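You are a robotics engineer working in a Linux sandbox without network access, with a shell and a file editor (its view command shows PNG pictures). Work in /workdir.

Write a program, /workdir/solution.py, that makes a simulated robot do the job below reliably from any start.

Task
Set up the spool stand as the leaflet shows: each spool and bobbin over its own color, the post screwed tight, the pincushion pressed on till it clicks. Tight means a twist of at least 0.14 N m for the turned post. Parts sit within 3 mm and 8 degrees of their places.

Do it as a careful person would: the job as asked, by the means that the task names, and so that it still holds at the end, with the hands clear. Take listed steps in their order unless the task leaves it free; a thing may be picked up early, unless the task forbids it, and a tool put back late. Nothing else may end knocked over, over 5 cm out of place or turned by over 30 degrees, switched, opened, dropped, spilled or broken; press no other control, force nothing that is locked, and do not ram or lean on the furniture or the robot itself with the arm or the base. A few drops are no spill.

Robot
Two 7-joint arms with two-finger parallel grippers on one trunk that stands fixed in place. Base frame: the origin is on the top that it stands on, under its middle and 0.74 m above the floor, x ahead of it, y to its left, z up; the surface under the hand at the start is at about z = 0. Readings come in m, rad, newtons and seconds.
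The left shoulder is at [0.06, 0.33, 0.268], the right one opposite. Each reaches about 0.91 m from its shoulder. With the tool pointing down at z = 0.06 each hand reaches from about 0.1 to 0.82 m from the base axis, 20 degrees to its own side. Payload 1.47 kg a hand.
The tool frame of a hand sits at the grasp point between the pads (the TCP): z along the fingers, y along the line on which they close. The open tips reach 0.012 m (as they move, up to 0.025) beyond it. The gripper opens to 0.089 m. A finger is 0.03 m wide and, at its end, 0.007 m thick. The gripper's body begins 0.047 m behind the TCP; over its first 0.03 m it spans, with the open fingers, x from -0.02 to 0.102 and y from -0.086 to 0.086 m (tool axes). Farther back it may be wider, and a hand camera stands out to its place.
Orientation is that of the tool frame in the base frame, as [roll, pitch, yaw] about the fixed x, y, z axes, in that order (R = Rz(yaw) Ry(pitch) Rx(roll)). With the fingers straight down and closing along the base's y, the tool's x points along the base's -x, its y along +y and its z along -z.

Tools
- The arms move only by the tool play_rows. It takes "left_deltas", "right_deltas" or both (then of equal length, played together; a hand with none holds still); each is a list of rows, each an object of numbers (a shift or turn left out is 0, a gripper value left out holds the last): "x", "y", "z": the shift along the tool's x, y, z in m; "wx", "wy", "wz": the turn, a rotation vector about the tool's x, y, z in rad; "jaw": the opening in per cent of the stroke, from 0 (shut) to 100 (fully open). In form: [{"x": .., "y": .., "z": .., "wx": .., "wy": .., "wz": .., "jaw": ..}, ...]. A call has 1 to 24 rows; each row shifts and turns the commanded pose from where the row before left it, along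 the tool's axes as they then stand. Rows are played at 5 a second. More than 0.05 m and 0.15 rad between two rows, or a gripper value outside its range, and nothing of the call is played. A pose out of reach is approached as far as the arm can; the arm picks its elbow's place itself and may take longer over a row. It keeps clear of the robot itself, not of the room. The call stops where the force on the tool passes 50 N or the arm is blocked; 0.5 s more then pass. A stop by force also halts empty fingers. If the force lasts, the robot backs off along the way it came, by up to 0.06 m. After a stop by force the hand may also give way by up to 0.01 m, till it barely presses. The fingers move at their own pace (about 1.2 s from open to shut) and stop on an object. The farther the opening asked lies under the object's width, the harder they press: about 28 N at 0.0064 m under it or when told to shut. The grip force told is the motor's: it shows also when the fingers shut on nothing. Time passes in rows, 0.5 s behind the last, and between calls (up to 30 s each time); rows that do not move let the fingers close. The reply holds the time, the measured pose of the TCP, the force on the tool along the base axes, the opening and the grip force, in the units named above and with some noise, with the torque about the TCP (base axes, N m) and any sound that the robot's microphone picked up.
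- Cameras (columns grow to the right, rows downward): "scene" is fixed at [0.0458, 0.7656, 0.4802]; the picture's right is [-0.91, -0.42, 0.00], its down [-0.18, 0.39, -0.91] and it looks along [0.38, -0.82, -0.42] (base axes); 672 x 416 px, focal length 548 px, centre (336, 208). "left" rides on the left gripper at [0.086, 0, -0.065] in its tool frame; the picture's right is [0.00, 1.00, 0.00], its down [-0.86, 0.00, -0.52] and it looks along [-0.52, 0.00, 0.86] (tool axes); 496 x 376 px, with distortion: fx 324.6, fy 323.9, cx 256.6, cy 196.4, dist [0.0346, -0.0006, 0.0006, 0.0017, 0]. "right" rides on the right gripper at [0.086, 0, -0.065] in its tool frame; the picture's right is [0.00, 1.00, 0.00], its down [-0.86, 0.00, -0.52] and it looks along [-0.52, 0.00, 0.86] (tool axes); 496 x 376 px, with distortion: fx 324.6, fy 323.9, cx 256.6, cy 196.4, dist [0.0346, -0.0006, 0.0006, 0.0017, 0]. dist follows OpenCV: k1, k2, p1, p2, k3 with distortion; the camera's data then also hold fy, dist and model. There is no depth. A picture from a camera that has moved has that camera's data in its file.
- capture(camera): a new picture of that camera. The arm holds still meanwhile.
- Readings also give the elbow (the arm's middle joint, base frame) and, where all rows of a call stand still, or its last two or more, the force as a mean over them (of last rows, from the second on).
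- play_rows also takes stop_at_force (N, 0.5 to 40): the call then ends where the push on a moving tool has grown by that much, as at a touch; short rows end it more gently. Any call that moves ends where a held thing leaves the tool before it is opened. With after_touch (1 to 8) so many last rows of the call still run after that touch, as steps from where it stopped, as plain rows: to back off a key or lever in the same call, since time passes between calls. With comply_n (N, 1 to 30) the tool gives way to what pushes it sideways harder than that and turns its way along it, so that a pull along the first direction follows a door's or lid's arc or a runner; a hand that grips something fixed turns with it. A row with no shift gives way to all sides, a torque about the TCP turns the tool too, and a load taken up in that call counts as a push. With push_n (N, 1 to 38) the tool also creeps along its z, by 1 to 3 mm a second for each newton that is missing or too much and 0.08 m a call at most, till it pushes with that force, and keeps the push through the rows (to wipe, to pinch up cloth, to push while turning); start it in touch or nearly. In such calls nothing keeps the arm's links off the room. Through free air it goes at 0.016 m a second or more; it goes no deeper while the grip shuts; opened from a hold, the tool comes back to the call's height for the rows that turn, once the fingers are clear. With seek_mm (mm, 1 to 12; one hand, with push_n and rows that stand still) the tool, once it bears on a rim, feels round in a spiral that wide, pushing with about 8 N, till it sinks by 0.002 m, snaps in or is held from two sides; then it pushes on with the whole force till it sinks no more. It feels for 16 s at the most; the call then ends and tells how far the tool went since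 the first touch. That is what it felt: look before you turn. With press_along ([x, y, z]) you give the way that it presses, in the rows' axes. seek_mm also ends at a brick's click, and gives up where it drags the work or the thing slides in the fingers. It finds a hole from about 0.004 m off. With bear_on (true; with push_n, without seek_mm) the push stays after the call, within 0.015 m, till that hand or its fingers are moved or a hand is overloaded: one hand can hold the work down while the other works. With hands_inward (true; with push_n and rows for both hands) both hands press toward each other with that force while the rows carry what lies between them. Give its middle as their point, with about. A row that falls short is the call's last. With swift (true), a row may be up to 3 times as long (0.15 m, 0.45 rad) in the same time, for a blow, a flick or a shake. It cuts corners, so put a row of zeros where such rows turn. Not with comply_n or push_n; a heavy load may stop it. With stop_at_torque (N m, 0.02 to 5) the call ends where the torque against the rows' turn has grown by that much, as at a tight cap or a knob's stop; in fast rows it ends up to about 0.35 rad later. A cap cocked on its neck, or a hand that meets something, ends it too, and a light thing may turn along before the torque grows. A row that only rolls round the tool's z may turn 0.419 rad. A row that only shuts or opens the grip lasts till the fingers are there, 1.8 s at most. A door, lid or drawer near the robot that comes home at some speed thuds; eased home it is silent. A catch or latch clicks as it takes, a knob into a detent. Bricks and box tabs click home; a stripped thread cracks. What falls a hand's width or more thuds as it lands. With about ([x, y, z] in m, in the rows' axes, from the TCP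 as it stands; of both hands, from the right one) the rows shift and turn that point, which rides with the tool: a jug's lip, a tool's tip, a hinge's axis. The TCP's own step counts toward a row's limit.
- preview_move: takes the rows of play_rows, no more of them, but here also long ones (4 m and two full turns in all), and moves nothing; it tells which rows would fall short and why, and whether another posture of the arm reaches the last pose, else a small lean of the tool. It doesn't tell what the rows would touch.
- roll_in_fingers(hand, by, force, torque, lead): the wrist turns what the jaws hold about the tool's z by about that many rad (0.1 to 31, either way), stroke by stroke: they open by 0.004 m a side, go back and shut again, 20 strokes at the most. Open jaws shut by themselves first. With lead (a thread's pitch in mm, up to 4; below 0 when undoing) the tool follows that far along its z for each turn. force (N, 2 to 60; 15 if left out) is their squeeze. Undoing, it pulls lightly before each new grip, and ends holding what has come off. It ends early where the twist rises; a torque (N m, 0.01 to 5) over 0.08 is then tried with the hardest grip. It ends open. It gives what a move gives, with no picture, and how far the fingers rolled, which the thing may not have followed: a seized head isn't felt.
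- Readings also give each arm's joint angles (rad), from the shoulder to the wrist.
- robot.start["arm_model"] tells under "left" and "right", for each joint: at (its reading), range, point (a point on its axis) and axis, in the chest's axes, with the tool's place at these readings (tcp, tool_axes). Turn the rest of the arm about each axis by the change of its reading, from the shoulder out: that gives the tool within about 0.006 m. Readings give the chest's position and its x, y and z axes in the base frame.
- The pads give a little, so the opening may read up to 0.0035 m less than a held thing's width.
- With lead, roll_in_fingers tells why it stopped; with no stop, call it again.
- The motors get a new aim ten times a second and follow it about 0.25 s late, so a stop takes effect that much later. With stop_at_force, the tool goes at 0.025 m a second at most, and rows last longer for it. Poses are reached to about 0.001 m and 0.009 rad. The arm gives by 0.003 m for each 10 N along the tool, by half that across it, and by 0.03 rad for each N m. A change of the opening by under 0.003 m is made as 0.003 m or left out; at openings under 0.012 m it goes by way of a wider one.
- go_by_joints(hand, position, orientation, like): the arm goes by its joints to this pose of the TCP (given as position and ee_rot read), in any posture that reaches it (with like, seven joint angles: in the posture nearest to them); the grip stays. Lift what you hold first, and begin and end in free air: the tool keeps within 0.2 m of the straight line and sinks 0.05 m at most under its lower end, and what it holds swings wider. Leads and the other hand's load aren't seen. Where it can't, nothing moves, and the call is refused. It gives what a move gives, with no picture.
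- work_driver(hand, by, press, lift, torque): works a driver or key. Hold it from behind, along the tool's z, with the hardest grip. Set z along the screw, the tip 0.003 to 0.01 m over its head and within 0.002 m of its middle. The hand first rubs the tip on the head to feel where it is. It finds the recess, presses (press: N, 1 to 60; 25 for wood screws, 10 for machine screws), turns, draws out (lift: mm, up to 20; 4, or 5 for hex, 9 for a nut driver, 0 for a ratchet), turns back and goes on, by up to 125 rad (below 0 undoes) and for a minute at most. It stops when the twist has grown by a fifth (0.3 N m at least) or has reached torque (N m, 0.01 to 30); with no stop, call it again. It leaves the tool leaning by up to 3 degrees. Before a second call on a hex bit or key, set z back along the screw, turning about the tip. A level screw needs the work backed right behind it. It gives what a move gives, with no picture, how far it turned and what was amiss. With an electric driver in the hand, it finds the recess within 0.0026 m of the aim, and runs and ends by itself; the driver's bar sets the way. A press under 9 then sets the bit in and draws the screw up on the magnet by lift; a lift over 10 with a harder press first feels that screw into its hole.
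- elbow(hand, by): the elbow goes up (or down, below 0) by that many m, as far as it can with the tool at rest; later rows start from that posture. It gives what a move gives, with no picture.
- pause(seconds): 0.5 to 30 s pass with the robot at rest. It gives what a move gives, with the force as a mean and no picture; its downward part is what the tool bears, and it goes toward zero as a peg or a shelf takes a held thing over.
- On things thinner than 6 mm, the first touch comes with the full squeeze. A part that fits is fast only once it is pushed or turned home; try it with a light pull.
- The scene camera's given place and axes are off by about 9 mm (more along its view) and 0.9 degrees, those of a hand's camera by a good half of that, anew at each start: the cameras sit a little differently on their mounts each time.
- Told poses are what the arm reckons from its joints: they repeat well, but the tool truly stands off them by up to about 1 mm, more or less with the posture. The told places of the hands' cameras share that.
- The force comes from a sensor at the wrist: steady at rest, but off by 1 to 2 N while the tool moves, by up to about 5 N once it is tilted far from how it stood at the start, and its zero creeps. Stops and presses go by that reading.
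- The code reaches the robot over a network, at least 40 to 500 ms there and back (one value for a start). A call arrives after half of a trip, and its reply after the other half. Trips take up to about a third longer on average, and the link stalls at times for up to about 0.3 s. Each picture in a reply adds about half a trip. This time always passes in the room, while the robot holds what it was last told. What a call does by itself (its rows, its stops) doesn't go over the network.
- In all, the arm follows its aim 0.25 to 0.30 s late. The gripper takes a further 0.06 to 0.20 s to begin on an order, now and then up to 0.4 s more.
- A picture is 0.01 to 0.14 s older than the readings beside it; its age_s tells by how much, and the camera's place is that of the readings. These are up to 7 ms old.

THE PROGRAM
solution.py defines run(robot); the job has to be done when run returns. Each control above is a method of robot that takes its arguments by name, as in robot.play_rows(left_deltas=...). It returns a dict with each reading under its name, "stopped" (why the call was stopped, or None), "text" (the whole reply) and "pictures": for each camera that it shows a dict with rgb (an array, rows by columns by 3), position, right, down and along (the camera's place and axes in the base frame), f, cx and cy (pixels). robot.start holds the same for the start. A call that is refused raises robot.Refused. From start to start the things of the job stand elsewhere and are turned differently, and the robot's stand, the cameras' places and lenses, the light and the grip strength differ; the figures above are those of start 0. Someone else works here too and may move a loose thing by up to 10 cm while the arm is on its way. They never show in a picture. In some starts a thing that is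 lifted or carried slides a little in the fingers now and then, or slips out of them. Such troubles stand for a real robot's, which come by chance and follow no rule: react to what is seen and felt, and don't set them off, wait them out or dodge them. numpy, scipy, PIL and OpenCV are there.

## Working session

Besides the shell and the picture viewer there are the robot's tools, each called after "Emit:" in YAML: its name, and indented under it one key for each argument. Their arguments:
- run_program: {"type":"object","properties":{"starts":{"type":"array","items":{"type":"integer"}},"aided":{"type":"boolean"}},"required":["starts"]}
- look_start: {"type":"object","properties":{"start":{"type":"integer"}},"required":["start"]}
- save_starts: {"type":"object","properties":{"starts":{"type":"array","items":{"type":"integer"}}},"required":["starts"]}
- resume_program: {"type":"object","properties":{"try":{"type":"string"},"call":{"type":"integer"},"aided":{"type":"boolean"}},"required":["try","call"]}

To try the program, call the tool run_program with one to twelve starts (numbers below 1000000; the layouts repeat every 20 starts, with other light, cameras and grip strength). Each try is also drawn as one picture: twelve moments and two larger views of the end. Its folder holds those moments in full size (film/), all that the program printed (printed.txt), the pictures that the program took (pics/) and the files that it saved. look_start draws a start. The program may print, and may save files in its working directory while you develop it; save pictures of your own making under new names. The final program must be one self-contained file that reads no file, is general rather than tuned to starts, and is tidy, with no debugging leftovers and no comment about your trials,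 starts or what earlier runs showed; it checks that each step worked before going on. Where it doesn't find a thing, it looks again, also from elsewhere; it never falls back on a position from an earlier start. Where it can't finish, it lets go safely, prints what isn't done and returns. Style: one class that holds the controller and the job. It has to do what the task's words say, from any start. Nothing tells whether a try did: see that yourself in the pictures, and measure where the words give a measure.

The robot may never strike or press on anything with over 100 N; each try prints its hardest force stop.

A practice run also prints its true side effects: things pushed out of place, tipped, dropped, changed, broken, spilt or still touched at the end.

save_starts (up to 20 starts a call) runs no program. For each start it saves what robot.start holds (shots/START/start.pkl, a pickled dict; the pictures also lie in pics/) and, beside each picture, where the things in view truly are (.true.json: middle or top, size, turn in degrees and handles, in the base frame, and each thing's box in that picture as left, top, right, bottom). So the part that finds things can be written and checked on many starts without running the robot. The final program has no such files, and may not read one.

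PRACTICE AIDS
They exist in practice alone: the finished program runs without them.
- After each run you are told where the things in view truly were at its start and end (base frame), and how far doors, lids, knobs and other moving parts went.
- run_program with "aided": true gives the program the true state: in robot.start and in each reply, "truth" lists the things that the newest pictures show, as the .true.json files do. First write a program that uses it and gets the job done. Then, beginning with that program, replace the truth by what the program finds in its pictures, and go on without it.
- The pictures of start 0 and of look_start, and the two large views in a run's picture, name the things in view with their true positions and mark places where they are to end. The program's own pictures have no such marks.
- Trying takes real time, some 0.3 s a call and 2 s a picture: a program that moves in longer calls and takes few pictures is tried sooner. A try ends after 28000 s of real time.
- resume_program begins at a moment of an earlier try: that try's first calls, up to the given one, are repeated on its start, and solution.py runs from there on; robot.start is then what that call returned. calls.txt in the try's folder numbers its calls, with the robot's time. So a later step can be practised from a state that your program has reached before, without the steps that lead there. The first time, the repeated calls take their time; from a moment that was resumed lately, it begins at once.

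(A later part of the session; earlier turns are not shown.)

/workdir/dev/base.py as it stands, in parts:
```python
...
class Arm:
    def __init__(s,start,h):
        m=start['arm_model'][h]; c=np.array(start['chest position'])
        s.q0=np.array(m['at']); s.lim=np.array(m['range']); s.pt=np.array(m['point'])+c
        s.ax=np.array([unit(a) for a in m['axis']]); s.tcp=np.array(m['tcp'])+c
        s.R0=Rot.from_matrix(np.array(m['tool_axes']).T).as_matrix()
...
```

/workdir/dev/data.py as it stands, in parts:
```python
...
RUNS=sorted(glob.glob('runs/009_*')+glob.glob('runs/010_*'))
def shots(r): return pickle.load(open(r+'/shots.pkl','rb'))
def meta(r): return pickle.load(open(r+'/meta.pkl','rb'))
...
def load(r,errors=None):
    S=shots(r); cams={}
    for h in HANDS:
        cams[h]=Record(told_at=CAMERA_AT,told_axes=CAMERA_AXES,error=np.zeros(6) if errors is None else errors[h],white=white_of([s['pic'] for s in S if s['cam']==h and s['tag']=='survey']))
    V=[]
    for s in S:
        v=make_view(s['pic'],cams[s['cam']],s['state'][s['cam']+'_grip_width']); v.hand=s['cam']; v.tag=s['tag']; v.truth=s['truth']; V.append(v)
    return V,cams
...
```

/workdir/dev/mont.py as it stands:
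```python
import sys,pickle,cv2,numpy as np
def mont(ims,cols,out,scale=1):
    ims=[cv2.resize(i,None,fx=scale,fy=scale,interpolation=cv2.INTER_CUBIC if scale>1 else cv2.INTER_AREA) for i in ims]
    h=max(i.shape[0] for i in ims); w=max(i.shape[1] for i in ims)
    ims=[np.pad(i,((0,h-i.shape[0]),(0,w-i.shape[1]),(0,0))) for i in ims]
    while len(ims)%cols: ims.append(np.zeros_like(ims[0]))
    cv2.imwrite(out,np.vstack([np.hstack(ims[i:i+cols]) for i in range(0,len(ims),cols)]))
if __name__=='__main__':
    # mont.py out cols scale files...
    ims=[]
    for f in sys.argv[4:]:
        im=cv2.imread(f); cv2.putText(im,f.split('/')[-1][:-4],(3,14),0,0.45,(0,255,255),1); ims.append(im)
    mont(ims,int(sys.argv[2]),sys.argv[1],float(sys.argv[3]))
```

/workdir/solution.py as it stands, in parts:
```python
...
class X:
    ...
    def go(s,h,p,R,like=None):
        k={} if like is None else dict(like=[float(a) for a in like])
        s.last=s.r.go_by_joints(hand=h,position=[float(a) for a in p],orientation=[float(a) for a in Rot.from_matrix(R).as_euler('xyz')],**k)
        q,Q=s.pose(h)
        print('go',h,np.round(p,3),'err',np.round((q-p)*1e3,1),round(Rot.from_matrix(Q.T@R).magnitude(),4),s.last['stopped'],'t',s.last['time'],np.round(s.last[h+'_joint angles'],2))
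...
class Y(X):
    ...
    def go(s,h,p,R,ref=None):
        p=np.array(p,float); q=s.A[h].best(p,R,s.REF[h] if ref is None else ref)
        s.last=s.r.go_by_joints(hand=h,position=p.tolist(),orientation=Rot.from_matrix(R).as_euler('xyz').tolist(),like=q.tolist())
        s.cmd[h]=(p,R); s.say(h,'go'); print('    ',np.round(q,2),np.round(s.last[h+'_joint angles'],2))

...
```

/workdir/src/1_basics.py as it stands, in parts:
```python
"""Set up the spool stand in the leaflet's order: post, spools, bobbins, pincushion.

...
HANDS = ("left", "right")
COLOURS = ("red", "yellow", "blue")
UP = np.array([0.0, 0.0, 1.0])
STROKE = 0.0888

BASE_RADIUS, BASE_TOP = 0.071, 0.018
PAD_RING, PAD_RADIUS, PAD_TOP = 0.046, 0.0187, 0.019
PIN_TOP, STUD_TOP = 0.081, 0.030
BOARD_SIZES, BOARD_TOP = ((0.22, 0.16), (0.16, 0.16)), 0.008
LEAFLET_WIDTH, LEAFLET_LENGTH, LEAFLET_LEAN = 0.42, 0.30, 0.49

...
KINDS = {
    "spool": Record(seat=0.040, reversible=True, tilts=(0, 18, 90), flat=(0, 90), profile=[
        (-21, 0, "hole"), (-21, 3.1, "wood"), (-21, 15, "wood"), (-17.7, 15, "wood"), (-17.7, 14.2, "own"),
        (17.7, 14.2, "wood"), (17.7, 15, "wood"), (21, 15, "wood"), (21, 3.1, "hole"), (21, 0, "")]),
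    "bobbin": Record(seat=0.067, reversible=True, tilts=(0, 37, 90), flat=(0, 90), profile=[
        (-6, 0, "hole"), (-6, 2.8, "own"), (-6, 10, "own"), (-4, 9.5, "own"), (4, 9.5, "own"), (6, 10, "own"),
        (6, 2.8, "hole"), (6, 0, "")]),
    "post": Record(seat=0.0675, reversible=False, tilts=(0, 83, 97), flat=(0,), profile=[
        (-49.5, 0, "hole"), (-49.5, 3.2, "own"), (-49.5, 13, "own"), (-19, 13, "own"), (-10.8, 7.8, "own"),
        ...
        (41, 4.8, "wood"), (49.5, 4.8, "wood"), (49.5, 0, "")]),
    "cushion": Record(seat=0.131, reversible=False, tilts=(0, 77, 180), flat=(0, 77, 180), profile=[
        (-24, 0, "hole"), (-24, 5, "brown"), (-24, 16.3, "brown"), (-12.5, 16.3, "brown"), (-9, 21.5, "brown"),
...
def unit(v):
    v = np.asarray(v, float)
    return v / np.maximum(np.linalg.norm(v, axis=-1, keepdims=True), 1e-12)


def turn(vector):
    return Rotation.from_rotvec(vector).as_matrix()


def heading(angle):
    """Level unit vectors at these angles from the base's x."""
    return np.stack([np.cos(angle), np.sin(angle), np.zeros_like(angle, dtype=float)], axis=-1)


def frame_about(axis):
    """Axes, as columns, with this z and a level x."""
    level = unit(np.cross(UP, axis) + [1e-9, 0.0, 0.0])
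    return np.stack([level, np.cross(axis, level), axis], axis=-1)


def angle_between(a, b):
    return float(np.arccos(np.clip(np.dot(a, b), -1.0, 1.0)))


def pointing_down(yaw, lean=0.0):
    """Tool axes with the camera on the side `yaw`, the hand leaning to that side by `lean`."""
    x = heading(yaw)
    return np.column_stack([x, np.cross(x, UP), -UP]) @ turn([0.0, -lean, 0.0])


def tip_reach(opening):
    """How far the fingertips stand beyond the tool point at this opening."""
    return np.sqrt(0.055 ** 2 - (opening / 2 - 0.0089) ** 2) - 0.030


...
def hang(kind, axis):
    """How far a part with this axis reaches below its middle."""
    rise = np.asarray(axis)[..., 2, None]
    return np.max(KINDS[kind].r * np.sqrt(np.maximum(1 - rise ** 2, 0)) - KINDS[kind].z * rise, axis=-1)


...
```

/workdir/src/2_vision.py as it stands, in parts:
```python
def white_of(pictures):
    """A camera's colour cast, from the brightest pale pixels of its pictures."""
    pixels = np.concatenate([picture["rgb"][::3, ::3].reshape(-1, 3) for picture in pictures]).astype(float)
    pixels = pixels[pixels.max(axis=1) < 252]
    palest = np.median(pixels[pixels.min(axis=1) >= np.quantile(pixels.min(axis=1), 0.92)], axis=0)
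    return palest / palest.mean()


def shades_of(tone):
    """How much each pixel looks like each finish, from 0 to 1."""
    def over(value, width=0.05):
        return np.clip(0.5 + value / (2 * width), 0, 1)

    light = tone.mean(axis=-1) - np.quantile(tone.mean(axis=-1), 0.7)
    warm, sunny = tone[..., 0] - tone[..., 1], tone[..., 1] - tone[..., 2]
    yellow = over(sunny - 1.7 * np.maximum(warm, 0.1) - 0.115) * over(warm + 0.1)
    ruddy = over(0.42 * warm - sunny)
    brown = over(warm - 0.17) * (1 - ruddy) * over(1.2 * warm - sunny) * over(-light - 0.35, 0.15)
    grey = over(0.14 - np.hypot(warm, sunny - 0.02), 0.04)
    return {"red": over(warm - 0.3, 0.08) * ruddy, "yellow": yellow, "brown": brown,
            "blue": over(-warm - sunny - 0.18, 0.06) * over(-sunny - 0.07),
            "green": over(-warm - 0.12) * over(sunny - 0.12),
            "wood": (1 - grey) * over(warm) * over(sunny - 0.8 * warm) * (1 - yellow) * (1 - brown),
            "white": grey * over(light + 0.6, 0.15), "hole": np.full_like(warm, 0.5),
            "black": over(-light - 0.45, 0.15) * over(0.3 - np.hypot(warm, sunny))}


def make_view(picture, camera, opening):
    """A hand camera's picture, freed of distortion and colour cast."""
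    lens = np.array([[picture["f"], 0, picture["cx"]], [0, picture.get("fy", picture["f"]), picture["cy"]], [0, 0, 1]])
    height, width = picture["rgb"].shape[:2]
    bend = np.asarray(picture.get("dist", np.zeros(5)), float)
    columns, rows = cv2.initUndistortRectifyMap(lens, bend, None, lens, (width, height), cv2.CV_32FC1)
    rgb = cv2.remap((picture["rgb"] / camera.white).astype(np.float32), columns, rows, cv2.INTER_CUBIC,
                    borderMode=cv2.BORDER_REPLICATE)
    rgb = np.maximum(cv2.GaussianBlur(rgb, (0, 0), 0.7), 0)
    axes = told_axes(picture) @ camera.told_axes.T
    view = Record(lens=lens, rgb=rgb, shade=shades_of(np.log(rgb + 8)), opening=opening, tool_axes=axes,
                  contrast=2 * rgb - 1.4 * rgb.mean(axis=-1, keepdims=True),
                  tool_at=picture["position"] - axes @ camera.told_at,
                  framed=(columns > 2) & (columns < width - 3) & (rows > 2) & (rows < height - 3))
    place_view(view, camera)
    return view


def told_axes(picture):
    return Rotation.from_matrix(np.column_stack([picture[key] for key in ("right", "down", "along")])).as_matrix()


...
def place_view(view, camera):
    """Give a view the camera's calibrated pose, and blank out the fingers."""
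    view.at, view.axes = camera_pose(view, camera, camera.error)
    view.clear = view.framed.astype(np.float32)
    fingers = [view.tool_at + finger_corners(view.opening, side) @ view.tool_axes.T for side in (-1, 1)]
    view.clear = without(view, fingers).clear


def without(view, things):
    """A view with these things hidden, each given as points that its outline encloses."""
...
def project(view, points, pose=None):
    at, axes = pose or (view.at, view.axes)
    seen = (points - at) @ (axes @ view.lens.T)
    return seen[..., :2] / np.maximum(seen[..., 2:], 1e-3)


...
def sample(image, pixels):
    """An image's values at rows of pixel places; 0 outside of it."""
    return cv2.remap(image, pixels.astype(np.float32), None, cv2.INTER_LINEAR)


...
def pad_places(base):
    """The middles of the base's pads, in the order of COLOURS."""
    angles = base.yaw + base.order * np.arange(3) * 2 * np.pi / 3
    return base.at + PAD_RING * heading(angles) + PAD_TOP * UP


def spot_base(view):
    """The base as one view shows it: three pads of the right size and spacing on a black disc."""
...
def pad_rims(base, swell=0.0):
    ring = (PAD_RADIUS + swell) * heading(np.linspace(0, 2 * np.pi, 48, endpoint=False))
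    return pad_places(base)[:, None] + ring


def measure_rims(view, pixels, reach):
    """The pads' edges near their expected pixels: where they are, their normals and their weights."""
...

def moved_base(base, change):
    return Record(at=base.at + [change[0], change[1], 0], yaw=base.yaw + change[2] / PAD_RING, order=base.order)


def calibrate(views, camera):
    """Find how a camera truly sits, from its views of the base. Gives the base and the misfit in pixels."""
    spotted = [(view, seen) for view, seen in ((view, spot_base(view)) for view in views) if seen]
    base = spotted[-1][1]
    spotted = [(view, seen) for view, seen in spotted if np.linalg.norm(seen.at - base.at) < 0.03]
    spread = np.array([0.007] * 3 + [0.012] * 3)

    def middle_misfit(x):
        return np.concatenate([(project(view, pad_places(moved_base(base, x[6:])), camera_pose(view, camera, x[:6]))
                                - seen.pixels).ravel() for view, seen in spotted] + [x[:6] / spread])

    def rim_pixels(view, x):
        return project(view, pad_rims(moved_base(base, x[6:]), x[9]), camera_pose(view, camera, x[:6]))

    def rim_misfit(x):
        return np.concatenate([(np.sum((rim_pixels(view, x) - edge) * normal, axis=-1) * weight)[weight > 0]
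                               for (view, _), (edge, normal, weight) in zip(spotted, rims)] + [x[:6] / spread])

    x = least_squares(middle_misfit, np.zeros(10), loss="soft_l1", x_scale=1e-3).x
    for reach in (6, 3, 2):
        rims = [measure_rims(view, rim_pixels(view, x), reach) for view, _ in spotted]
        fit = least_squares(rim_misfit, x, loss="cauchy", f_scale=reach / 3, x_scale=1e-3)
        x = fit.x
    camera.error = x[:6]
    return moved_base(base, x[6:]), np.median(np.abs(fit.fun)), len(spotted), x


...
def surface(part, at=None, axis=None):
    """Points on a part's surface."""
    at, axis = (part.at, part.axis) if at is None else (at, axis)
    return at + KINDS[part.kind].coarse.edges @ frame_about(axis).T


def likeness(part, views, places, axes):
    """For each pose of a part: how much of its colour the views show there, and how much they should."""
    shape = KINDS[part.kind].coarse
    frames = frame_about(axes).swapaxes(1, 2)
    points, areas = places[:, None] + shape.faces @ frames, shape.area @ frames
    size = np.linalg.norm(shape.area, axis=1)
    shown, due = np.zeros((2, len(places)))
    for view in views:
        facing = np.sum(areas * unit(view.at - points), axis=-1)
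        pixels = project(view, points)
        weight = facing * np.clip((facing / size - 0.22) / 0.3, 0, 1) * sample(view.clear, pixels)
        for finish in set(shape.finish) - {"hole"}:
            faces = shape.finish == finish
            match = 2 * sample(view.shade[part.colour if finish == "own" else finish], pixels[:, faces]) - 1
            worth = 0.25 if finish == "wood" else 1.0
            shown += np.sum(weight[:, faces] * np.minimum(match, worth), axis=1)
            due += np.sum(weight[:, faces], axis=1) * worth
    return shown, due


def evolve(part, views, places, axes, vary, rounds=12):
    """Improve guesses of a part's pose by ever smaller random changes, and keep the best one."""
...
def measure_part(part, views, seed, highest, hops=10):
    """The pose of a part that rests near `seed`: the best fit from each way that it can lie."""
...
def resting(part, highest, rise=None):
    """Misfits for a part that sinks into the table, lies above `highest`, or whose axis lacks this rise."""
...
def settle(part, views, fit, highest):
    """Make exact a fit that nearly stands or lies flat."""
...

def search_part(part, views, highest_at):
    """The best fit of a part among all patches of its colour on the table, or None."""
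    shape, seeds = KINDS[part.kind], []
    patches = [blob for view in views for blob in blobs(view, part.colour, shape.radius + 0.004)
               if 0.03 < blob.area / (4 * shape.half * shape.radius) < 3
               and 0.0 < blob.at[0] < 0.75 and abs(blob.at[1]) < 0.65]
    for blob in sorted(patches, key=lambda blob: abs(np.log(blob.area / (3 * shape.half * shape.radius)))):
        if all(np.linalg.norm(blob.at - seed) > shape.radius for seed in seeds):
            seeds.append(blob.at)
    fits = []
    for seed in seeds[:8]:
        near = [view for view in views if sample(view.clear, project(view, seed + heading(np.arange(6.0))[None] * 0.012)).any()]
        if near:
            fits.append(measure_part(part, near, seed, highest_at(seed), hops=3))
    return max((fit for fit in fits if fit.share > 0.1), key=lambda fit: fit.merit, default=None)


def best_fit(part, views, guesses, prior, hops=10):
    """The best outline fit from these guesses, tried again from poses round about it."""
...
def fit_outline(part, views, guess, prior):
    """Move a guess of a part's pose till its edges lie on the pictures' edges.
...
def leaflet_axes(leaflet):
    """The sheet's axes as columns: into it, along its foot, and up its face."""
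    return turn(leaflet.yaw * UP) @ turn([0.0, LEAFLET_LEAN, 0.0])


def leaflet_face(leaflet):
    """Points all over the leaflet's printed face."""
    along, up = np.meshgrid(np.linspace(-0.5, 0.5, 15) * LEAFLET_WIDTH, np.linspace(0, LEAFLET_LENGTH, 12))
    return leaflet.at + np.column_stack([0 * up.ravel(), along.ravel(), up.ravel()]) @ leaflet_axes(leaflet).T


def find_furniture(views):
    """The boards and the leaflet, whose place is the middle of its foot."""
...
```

View /workdir/v/a.png

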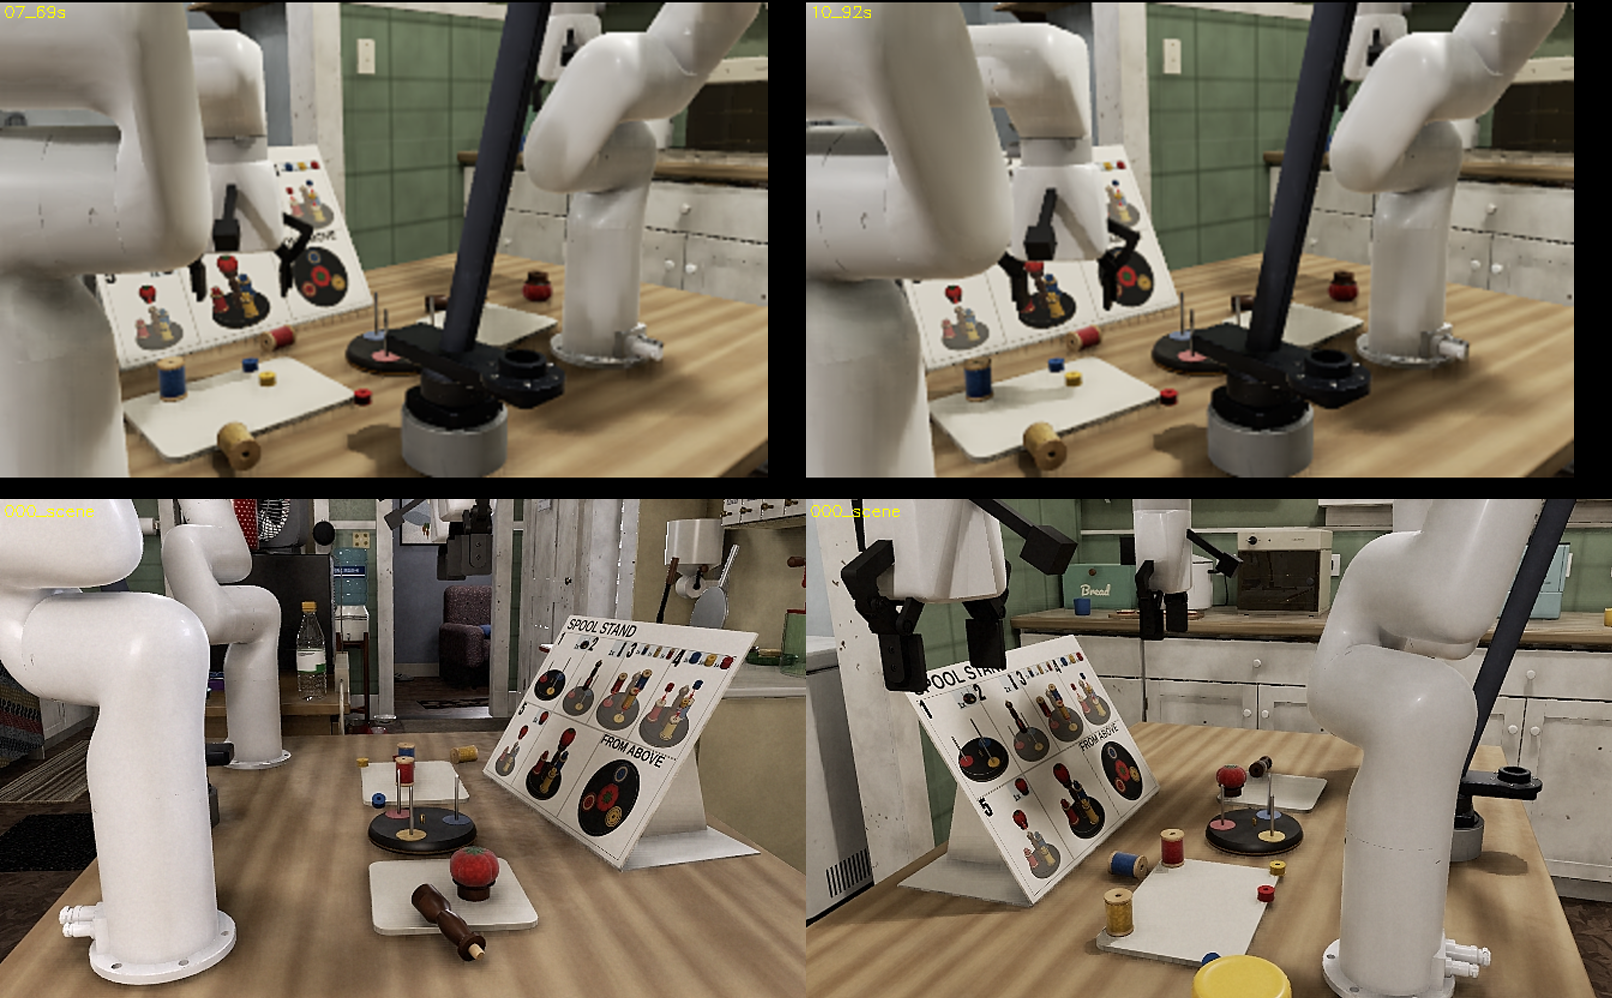

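```bash
cd /workdir && cat > src/3_space.py <<'E'
def make_arm(start, hand):
    """An arm's joints and tool as they stand at the readings `rest`."""
    model, chest, axes = start["arm_model"][hand], np.array(start["chest position"]), np.array(start["chest axes"])
    return Record(rest=np.array(model["at"]), limits=np.array(model["range"]),
                  points=chest + model["point"] @ axes, axes=unit(model["axis"] @ axes), tcp=chest + model["tcp"] @ axes,
                  tool_axes=Rotation.from_matrix((model["tool_axes"] @ axes).T).as_matrix())


def forward(arm, joints):
    """For rows of joint angles: the tool's place and axes, and the joints' points and axes."""
    rotation, shift = np.eye(3), np.zeros((len(joints), 3))
    points, axes = [], []
    for point, axis, angle in zip(arm.points, arm.axes, (joints - arm.rest).T):
        after = rotation @ turn(angle[:, None] * axis)
        points.append(rotation @ point + shift)
        axes.append(after @ axis)
        rotation, shift = after, points[-1] - after @ point
    return rotation @ arm.tcp + shift, rotation @ arm.tool_axes, np.stack(points, 1), np.stack(axes, 1)


def strain(joints):
    """How awkward these postures are."""
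    return np.sum(((joints - EASY_POSTURE) * POSTURE_WEIGHTS) ** 2, axis=-1)


def inverse(arm, places, axes, joints, rounds=40):
    """Joint angles near `joints` that put the tool at these poses, and whether they do."""
    low, high = arm.limits[:, 0] + 0.15, np.minimum(arm.limits[:, 1] - 0.15, MOST_BEND)
    for step in range(rounds):
        at, now, points, joint_axes = forward(arm, joints)
        error = np.hstack([places - at, 0.3 * Rotation.from_matrix(axes @ now.swapaxes(1, 2)).as_rotvec()])[..., None]
        slopes = np.concatenate([np.cross(joint_axes, at[:, None] - points), 0.3 * joint_axes], axis=-1)
        ease = ((EASY_POSTURE - joints) * POSTURE_WEIGHTS ** 2 * 0.3 * (step < rounds - 15))[..., None]
        slopes = slopes * ~((joints <= low) | (joints >= high))[..., None] if step % 2 else slopes
        change = ease + slopes @ np.linalg.solve(slopes.swapaxes(1, 2) @ slopes + 1e-4 * np.eye(6),
                                                 error - slopes.swapaxes(1, 2) @ ease)
        change = change[..., 0] * 0.4 / np.maximum(np.abs(change).max(axis=1), 0.4)
        joints = np.clip(joints + change, low, high)
    return joints, np.linalg.norm(error[..., 0], axis=1) < 3e-4


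def grid_points(xs, ys, zs):
    return np.array(list(product(xs, ys, zs)))


def hand_balls(opening):
    """Balls (x, y, z, radius) in the tool frame that stand for the hand at this opening."""
    tip, across = tip_reach(opening), np.linspace(-0.015, 0.015, 5)
    finger = [(x, opening / 2 + y, tip - z, radius) for x in across for y, z, radius in (
        (0, 0, 0), (0.007, 0, 0), (0, 0.006, 0), (0.007, 0.006, 0), (0, 0.013, 0), (0.013, 0.011, 0),
        (0, 0.025, 0), (0.014, 0.022, 0.001))]
    finger += [(x, opening / 2 + y, tip - z, radius) for x in (-0.008, 0.008) for y, z, radius in (
        (0.008, 0.036, 0.011), (0.018, 0.048, 0.013), (0.028, 0.062, 0.016), (0.026, 0.078, 0.017))]
    body = [(grid_points((-0.01, 0.01), np.linspace(-0.04, 0.04, 6), (-0.06,)), 0.015),
            (grid_points((-0.02, 0.02), np.linspace(-0.036, 0.036, 4), (-0.088, -0.115, -0.145)), 0.023),
            (grid_points((-0.04,), (0,), (-0.092, -0.112)), 0.021),
            (grid_points((0.086, 0.099), (-0.007, 0.007), (-0.077, -0.09)), 0.016),
            (np.array([(0.07, 0, -0.1), (0.05, 0, -0.112)]), 0.015),
            (grid_points((0,), (0,), (-0.175, -0.205, -0.235, -0.255)), 0.048)]
    return np.vstack([finger, np.multiply(finger, [1, -1, 1, 1])]
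                     + [np.column_stack([points, np.full(len(points), radius)]) for points, radius in body])


def held_balls(part, hold):
    """Points on a held part, as balls in the tool frame."""
    return np.pad(surface(part, hold.at, hold.axis)[::3], ((0, 0), (0, 1)))


def carried(balls, places, axes):
    """Balls in the tool frame, brought to each of these tool poses."""
    middles = places[:, None] + balls[:, :3] @ axes.swapaxes(1, 2)
    return np.concatenate([middles, np.broadcast_to(balls[:, 3:], middles[..., :1].shape)], axis=-1)


def arm_balls(points, axes):
    """Balls that stand for the upper arm, and those for the forearm and wrist, from the joints."""
    def string(first, last, count, radius):
        middles = first[:, None] + (last - first)[:, None] * np.linspace(0, 1, count)[:, None]
        return np.pad(middles, ((0, 0), (0, 0), (0, 1)), constant_values=radius)

    shoulder, elbow, wrist = points[:, 1], points[:, 3], points[:, 4]
    bend = wrist + 0.18 * axes[:, 4] * np.sign(np.sum((elbow - wrist) * axes[:, 4], axis=1, keepdims=True))
    upper = [string(shoulder, points[:, 2], 6, 0.06), string(elbow - 0.04 * axes[:, 3], elbow + 0.04 * axes[:, 3], 2, 0.06)]
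    lower = [string(elbow, bend, 4, 0.06), string(bend, wrist, 5, 0.05),
             string(wrist - 0.035 * axes[:, 5], wrist + 0.035 * axes[:, 5], 2, 0.05)]
    return np.concatenate(upper, axis=1), np.concatenate(lower, axis=1)


def solid(at, half, axes=np.eye(3), margin=0.0):
    """A box with three half sizes, or a cylinder with a radius and a half length, to keep `margin` away from."""
    return Record(at=np.asarray(at, float), half=np.array(half), axes=axes, margin=margin)


def rod(first, last, radius, margin):
    first, last = np.asarray(first, float), np.asarray(last, float)
    return solid((first + last) / 2, (radius, np.linalg.norm(last - first) / 2), frame_about(unit(last - first)), margin)


def part_solid(part, margin):
    shape = KINDS[part.kind]
    return solid(part.at, (shape.radius, shape.half), frame_about(part.axis), margin)


def distance(thing, points):
    local = np.abs((points - thing.at) @ thing.axes)
    if len(thing.half) == 2:
        local = np.stack([np.hypot(local[..., 0], local[..., 1]), local[..., 2]], axis=-1)
    beyond = local - thing.half
    return np.linalg.norm(np.maximum(beyond, 0), axis=-1) + np.minimum(beyond.max(axis=-1), 0) - thing.margin


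def clearance(things, balls, enough=0.03):
    """The least room between each row of balls and these solids, up to `enough`."""
    room = np.full(len(balls), enough)
    middle = balls[..., :3].mean(axis=0)
    spread = np.max(np.linalg.norm(balls[..., :3] - middle, axis=-1) + balls[..., 3], axis=0)
    for thing in things:
        near = distance(thing, middle) - spread < enough
        if near.any():
            room = np.minimum(room, np.min(distance(thing, balls[:, near, :3]) - balls[:, near, 3], axis=1))
    return room


def body_clearance(arm, joints, load, things):
    """The room that a whole arm has in these postures, among solids and from itself."""
    places, axes, points, joint_axes = forward(arm, joints)
    upper, lower = arm_balls(points, joint_axes)
    hand = carried(load, places, axes)
    gaps = np.linalg.norm(hand[:, ::4, None, :3] - upper[:, None, :, :3], axis=-1) - hand[:, ::4, None, 3] - upper[:, None, :, 3]
    pillar = rod(arm.points[0] * [1, 1, 0], arm.points[0] + 0.03 * UP, 0.065, 0.0)
    return np.min([clearance(things, upper[:, 3:]), clearance(things + [pillar], lower[:, 3:]),
                   clearance(things + [pillar], hand), gaps.min(axis=(1, 2))], axis=0)


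def postures(arm, places, axes, load, things, least):
    """For each tool pose the easiest posture with `least` room, and its strain; infinite where there is none."""
    seeds = np.tile(EASY_POSTURE, (len(places), 6, 1))
    seeds[..., 0] = arm.rest[0]
    seeds[..., 4] = (0, 0, 0, -1.2, 1.2, 0)
    seeds[..., 2] = (0, 0, 0, 0, 0, 0)
    seeds[..., 6] = (-2, 0, 2, 0, 0, 0)
    joints, reached = inverse(arm, np.repeat(places, 6, axis=0), np.repeat(axes, 6, axis=0), seeds.reshape(-1, 7))
    if reached.any():
        reached[reached] = body_clearance(arm, joints[reached], load, things) >= least
    cost = np.where(reached, strain(joints), np.inf).reshape(-1, 6)
    best = cost.argmin(axis=1)
    return joints.reshape(-1, 6, 7)[np.arange(len(best)), best], cost.min(axis=1)


E
python - <<'E'
s=open('/workdir/src/1_basics.py').read()
s=s.replace("STROKE = 0.0888\n","""STROKE = 0.0888
EASY_POSTURE = np.array([0.5, -0.2, 0.0, 2.1, 0.0, 1.2, 0.0])
POSTURE_WEIGHTS = np.array([0.25, 0.5, 0.8, 0.4, 0.5, 0.3, 0.2])
MOST_BEND = np.array([4, 4, 4, 2.93, 4, 4, 4])
""")
open('/workdir/src/1_basics.py','w').write(s)
E
cat > dev/t9.py <<'E'
exec(open('dev/data.py').read())
r='runs/010_start22'; S=shots(r); M=meta(r); A={h:make_arm(M['start'],h) for h in HANDS}
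for h in HANDS:
    print(h,'q1=0 tool at',forward(A[h],np.array([[0,0,0,1.57,0,1.57,0.]]))[0],forward(A[h],np.array([[0.5,0,0,1.57,0,1.57,0.]]))[0])
for i,s in enumerate(S):
    if s['state']['stopped']:
        for j in (i-1,i):
            q=np.array([S[j]['state']['left_joint angles']]); at,R,P,X=forward(A['left'],q); print(S[j]['tag'],q,at,'\n',np.round(P[0],3),S[j]['state']['left_contact_force'])
        print(M['T']['spool stand leaflet'])
# IK test on all recorded poses
for r in RUNS[:4]:
  S=shots(r)
  for h in HANDS:
    Q=np.array([s['state'][h+'_joint angles'] for s in S if s['cam']==h]); at,R,_,_=forward(A[h],Q); t=time.time()
    q,c=postures(A[h],at,R,hand_balls(STROKE),[],0.0); print(h,len(Q),np.isfinite(c).sum(),np.round(c-strain(Q),2),'%.2f'%(time.time()-t))
E
python dev/t9.py
```

```text
left q1=0 tool at [[0.53113187 0.33020358 0.39218906]] [[0.47344658 0.10428255 0.39218906]]
right q1=0 tool at [[ 0.53124197 -0.32980338  0.39230001]] [[ 0.47354312 -0.10382958  0.39230001]]
yellow bobbin [[ 0.742 -0.956 -0.309  3.061 -0.311  1.031 -1.588]] [[0.24110189 0.23605969 0.1195189 ]] 
 [[ 0.06   0.33   0.268]
 [ 0.06   0.33   0.268]
 [-0.117  0.492  0.437]
 [-0.085  0.484  0.478]
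 [ 0.181  0.284  0.366]
 [ 0.181  0.284  0.366]
 [ 0.239  0.235  0.269]] [-0.1, -0.4, -0.1]
yellow bobbin [[ 1.25  -1.602 -0.997  3.032 -1.044  1.553  0.195]] [[0.25459762 0.25065208 0.12297494]] 
 [[ 0.06   0.33   0.268]
 [ 0.06   0.33   0.268]
 [-0.032  0.608  0.259]
 [ 0.009  0.623  0.287]
 [ 0.204  0.34   0.36 ]
 [ 0.204  0.34   0.36 ]
 [ 0.242  0.263  0.272]] [-0.1, -0.4, 0.3]
{'name': 'spool stand leaflet', 'centre': [0.59, 0.013, 0.133], 'size': [0.42, 0.193, 0.265], 'yaw': -80.0, 'tilt': 0, 'foot_top_z': [0.0, 0.265]}
left 20 20 [ 0.    0.   -0.01  0.   -0.04 -0.02 -0.02 -0.01 -0.    0.    0.76  1.61 -0.    0.   -0.   -0.    0.   -0.01 -0.   -0.  ] 0.04
right 12 11 [-0.   -0.   -0.02 -0.01 -0.04 -0.02 -0.03 -0.01 -0.01   inf -0.02 -0.01] 0.03
left 19 19 [-0.   -0.01  0.   -0.   -0.05 -0.02 -0.02 -0.04 -0.04 -0.02 -0.03 -0.03  0.82  1.55 -0.   -0.01  1.57 -0.01 -0.01] 0.04
right 12 11 [-0.04 -0.01 -0.03 -0.   -0.05 -0.01 -0.02 -0.01  0.    0.    1.37   inf] 0.03
left 20 18 [-0.   -0.   -0.   -0.05 -0.06 -0.06 -0.13 -0.02 -0.06 -0.04 -0.    0.    0.    0.66 -0.01 -0.     inf   inf -0.46 -0.18] 0.03
right 12 12 [-0.   -0.01 -0.02 -0.01 -0.02 -0.02 -0.03 -0.01  0.   -0.   -0.    0.61] 0.04
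left 19 18 [-0.03 -0.   -0.   -0.09 -0.11 -0.12 -0.18 -0.06 -0.06 -0.04 -0.01 -0.01 -0.04 -0.06  0.    0.   -0.02 -0.01   inf] 0.03
right 12 11 [-0.03 -0.01 -0.02 -0.01   inf -0.14  1.24 -0.01  0.09  0.77  0.18  0.98] 0.02
```

```bash
cd /workdir && python - <<'E'
s=open('src/3_space.py').read()
a=s.index("def body_clearance")
s=s[:a]+'''def body_clearance(arm, joints, load, things):
    """The room that a whole arm has among solids in these postures; below 0 also where it meets itself."""
    places, axes, points, joint_axes = forward(arm, joints)
    upper, lower = arm_balls(points, joint_axes)
    hand = carried(load, places, axes)
    gaps = np.linalg.norm(hand[:, :, None, :3] - upper[:, None, :, :3], axis=-1) - hand[:, :, None, 3] - upper[:, None, :, 3]
    outer = np.concatenate([lower[:, 3:], hand], axis=1)
    apart = (gaps.min(axis=(1, 2)) > 0) & (clearance([pillar(arm)], outer) > 0)
    return np.where(apart, clearance(things, np.concatenate([upper[:, 3:], lower[:, :3], outer], axis=1)), -1.0)


def pillar(arm):
    return rod(arm.points[0] * [1, 1, 0], arm.points[0] + 0.04 * UP, 0.065, 0.005)


def arm_solids(arm, joints):
    """A resting arm with its hand, as solids for the other arm to avoid."""
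    (at,), (axes,), (points,), _ = forward(arm, joints[None])
    return [pillar(arm), rod(points[1], points[2], 0.085, 0.02), rod(points[3], points[4], 0.09, 0.02),
            solid(at + axes @ [0.025, 0, -0.14], (0.09, 0.09, 0.165), axes, 0.02)]


def postures(arm, places, axes, load, things, least):
    """For each tool pose the easiest posture with `least` room, and its strain; infinite where there is none."""
    seeds = np.array([EASY_POSTURE + [0, 0, 0, 0, wrist, 0, roll] for wrist, roll in product((0, -1.2, 1.2), (-2, 0, 2))])
    joints, reached = inverse(arm, np.repeat(places, len(seeds), axis=0), np.repeat(axes, len(seeds), axis=0),
                              np.tile(seeds, (len(places), 1)))
    if reached.any():
        reached[reached] = body_clearance(arm, joints[reached], load, things) >= least
    cost = np.where(reached, strain(joints), np.inf).reshape(len(places), -1)
    return joints.reshape(len(places), -1, 7)[np.arange(len(places)), cost.argmin(axis=1)], cost.min(axis=1)


def raised(arm, joints, lifts):
    """The postures that lift the tool straight up by these heights, as far as that can be done."""
    places, axes, _, _ = forward(arm, joints[None])
    found = [joints]
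    for lift in lifts[1:]:
        (higher,), (reached,) = inverse(arm, places + lift * UP, axes, found[-1][None], rounds=15)
        if not reached or np.abs(higher - found[-1]).max() > 0.7:
            break
        found.append(higher)
    return np.array(found)


def is_open_way(arm, first, last, load, things, least):
    """Whether an even turn of all joints keeps `least` room, and keeps the tool near the straight line."""
    steps = np.linspace(0, 1, 3 + int(np.abs((last - first) * [1, 1, 1, 1, 0.8, 0.8, 0.4]).max() / 0.025))[:, None]
    joints = first + steps * (last - first)
    places = forward(arm, joints)[0]
    if (np.linalg.norm(places - places[0] - steps * (places[-1] - places[0]), axis=1).max() > 0.16
            or places[:, 2].min() < min(places[0, 2], places[-1, 2]) - 0.035):
        return False
    return all(body_clearance(arm, rows, load, things).min() >= least for rows in (joints[::5], joints))


def find_way(arm, first, last, load, things):
    """A way between two postures: how far to lift the tool first, and the postures to pass from there."""
    lifts = (0.0, 0.025, 0.05, 0.08, 0.115, 0.155, 0.2)
    starts, ends = raised(arm, first, lifts), raised(arm, last, lifts)
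    start_room, end_room = (body_clearance(arm, rows, load, things) for rows in (starts, ends))
    least = min(TRAVEL_ROOM, start_room.max() - 0.002, end_room.max() - 0.002)
    pairs = sorted(product(np.flatnonzero(start_room > least), np.flatnonzero(end_room > least)), key=sum)
    for i, j in pairs:
        if is_open_way(arm, starts[i], ends[j], load, things, least):
            return lifts[i], [ends[j]]
    i, j = pairs[len(pairs) // 2]
    chance = np.random.default_rng(0)
    middles = (starts[i] + ends[j]) / 2
    middles = middles + chance.uniform(size=(300, 1)) * (EASY_POSTURE - middles + chance.normal(size=(300, 7)) * 0.5)
    middles = np.clip(middles, arm.limits[:, 0] + 0.15, np.minimum(arm.limits[:, 1] - 0.15, MOST_BEND))
    middles = middles[body_clearance(arm, middles, load, things) > least]
    for middle in sorted(middles, key=lambda row: np.sum((row - starts[i]) ** 2 + (row - ends[j]) ** 2))[:80]:
        if all(is_open_way(arm, middle, end, load, things, least) for end in (starts[i], ends[j])):
            return lifts[i], [middle, ends[j]]
    raise RuntimeError("there is no free way for the arm")


def tool_poses(hold_at, hold_axis, at, axis, closing):
    """The tool's places and axes, if it holds a part so, the part is there, and the jaws close that way."""
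    def frame(first, second):
        first, second = np.broadcast_arrays(first, second)
        second = unit(second - first * np.sum(first * second, axis=-1, keepdims=True))
        return np.stack([first, second, np.cross(first, second)], axis=-1)

    axes = frame(axis, closing) @ frame(hold_axis, np.array([0.0, 1.0, 0.0])).swapaxes(-1, -2)
    return at - (axes @ hold_at[..., None])[..., 0], axes


def rate_holds(part, tilt, straight):
    """The ways a part can sit between the pads, by slant and offset, with their costs for an end at this tilt.

    A `straight` hold has the part along the tool's z, to be screwed or pressed on.
    """
    shape = KINDS[part.kind]
    first, last, wanted = np.divide(shape.straight_grip if straight else shape.grip, 1e3)
    slants = np.radians([0.0] if straight else np.arange(-180, 180, 7.5))
    offsets = grid_points([0.0] if straight else np.arange(-0.012, 0.0121, 0.003), (0,), np.arange(-0.009, 0.0151, 0.0015))
    tip = tip_reach(2 * shape.radius)
    axis = np.column_stack([np.sin(slants), 0 * slants, -np.cos(slants)])[:, None]
    at = [0, 0, tip] + offsets * [1, 1, -1] - axis * (first + last) / 2

    touch = at[:, :, None] + axis[:, :, None] * np.linspace(first, last, 15)[:, None]
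    inside = np.minimum(0.015 - np.abs(touch[..., 0]), np.minimum(tip - touch[..., 2], touch[..., 2] - tip + 0.026))
    grip = np.clip(inside / shape.bite, 0, 1).mean(axis=-1) * (last - first) / wanted

    body = hand_balls(2 * shape.radius)
    body = body[body[:, 2] < -0.055]
    to_body = body[:, :3] - at[:, :, None]
    nearest = axis[:, :, None] * np.clip(np.sum(to_body * axis[:, :, None], axis=-1), -shape.half, shape.half)[..., None]
    apart = np.min(np.linalg.norm(to_body - nearest, axis=-1) - body[:, 3], axis=-1) > shape.radius + 0.003

    leans = np.angle(np.exp(1j * (slants[:, None] + [tilt, -tilt])))
    lean = leans[np.arange(len(slants)), np.abs(leans).argmin(axis=1)]
    up = np.column_stack([np.sin(lean), 0 * lean, -np.cos(lean)])[:, None]
    finger_low = np.minimum(*(np.sum(([x, 0, tip] - at) * up, axis=-1) for x in (-0.015, 0.015)))
    overhang = np.maximum(FLOOR_ROOM - hang(part.kind, [0, 0, np.cos(tilt)]) - finger_low, 0)

    cost = (4 * np.maximum(1 - grip, 0) + 1.3 * lean[:, None] ** 2 + overhang / 0.005
            + 2000 * offsets[:, 0] ** 2 + 10 * np.abs(offsets[:, 2] - 0.003))
    usable = (grip > 0.45) & apart & (overhang <= shape.drops[-1]) & (np.abs(lean) < 1.45)[:, None]
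    return Record(at=at, axis=axis[:, 0], cost=np.where(usable, cost, np.inf))


def column_room(balls, places, axes, rise, things):
    """The least room for the hand at these poses and on the way straight up from them."""
    lifts = np.append(np.arange(0, min(rise, 0.04), 0.008), np.arange(0.04, rise + 0.01, 0.015))
    low = carried(balls, places, axes)
    return np.min([clearance(things, low + [0, 0, lift, 0]) for lift in lifts], axis=0)


def grasp_options(arm, part, holds, spare, things):
    """The grasps that this arm can make with its jaws `spare` wider than the part, best first."""
    width = 2 * KINDS[part.kind].radius
    balls = np.vstack([hand_balls(width + spare), hand_balls(width)[:80]])
    tips = balls[(balls[:, 2] > 0.0) & np.isin(np.abs(balls[:, 0]), (0, 0.015))]
    options = []
    for side, slant in product((1, -1)[:1 + KINDS[part.kind].reversible], range(len(holds.axis))):
        usable = np.flatnonzero(np.isfinite(holds.cost[slant]))
        closings = heading(np.arange(24) * np.pi / 12) @ frame_about(part.axis).T
        places, axes = tool_poses(holds.at[slant, usable, None], holds.axis[slant], part.at, side * part.axis, closings)
        facing = (axes[:, 2, 2] < -0.4) & (np.abs(closings[:, 2]) < 0.72)
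        if not usable.size or not facing.any():
            continue
        places, axes = places[:, facing], axes[facing]
        room = clearance(things, carried(tips, places.reshape(-1, 3), np.tile(axes, (len(usable), 1, 1))))
        cost = holds.cost[slant, usable, None] + np.where(room > 0, np.exp(-np.abs(room) / 0.001), np.inf).reshape(len(usable), -1)
        for k, best in enumerate(cost.argmin(axis=0)):
            if np.isfinite(cost[best, k]):
                options.append(Record(
                    at=places[best, k], axes=axes[k], side=side, opening=width + spare,
                    hold=Record(at=holds.at[slant, usable[best]], axis=holds.axis[slant]),
                    cost=cost[best, k] + 0.6 * np.arccos(min(-axes[k, 2, 2], 1)) ** 2 + 3 * axes[k, 2, 1] ** 2))
    return reachable(arm, sorted(options, key=lambda option: option.cost)[:400], balls, HOVER, things)


def reachable(arm, options, balls, rise, things):
    """Those tool poses that the arm can come down to from `rise` above, with their postures, best first."""
    def poses():
        return np.array([option.at for option in options]), np.array([option.axes for option in options])

    if options:
        for option, room in zip(options, column_room(balls, *poses(), rise, things)):
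            loose = [thing for thing in things if thing.margin > FLOOR_ROOM]
            beside = clearance(loose, carried(balls, option.at[None], option.axes[None]))[0] if room > 0 else 0.0
            option.cost += np.exp(-beside / 0.005) if room > 0 else np.inf
        options = sorted((option for option in options if np.isfinite(option.cost)), key=lambda option: option.cost)[:150]
    if not options:
        return []
    places, axes = poses()
    low, effort = postures(arm, places, axes, balls, things, 0.0)
    high, reached = inverse(arm, places + rise * UP, axes, low, rounds=15)
    reached &= (body_clearance(arm, high, balls, things) > 0) & (np.abs(high - low).max(axis=1) < 0.7)
    for option, joints, cost in zip(options, high, np.where(reached, effort, np.inf)):
        option.joints, option.cost = joints, option.cost + 0.6 * cost
    return sorted((option for option in options if np.isfinite(option.cost)), key=lambda option: option.cost)


def best_placing(arm, part, hold, goals, things):
    """The best way to bring a part that is held so to one of these goals, or None."""
    shape = KINDS[part.kind]
    balls = np.vstack([hand_balls(2 * shape.radius + 0.008), hand_balls(2 * shape.radius)[:80]])
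    yaws = np.tile(np.arange(24) * np.pi / 12, 2)
    closings = heading(yaws + np.repeat([np.pi / 2, -np.pi / 2], 24))
    for goal in goals:
        count = 48 if goal.tilt else 24
        ways = (np.sin(goal.tilt) * heading(yaws) + np.cos(goal.tilt) * UP)[:count]
        places, axes = tool_poses(hold.at, hold.axis, goal.at, ways, closings[:count])
        for drop in shape.drops:
            options = [Record(at=at + drop * UP, axes=frame, goal=goal, way=way, drop=drop, cost=goal.cost + drop / 0.005)
                       for at, frame, way in zip(places, axes, ways) if frame[2, 2] < -0.1]
            options = reachable(arm, options, balls, goal.rise - drop, things)
            if options:
                return options[0]
    return None


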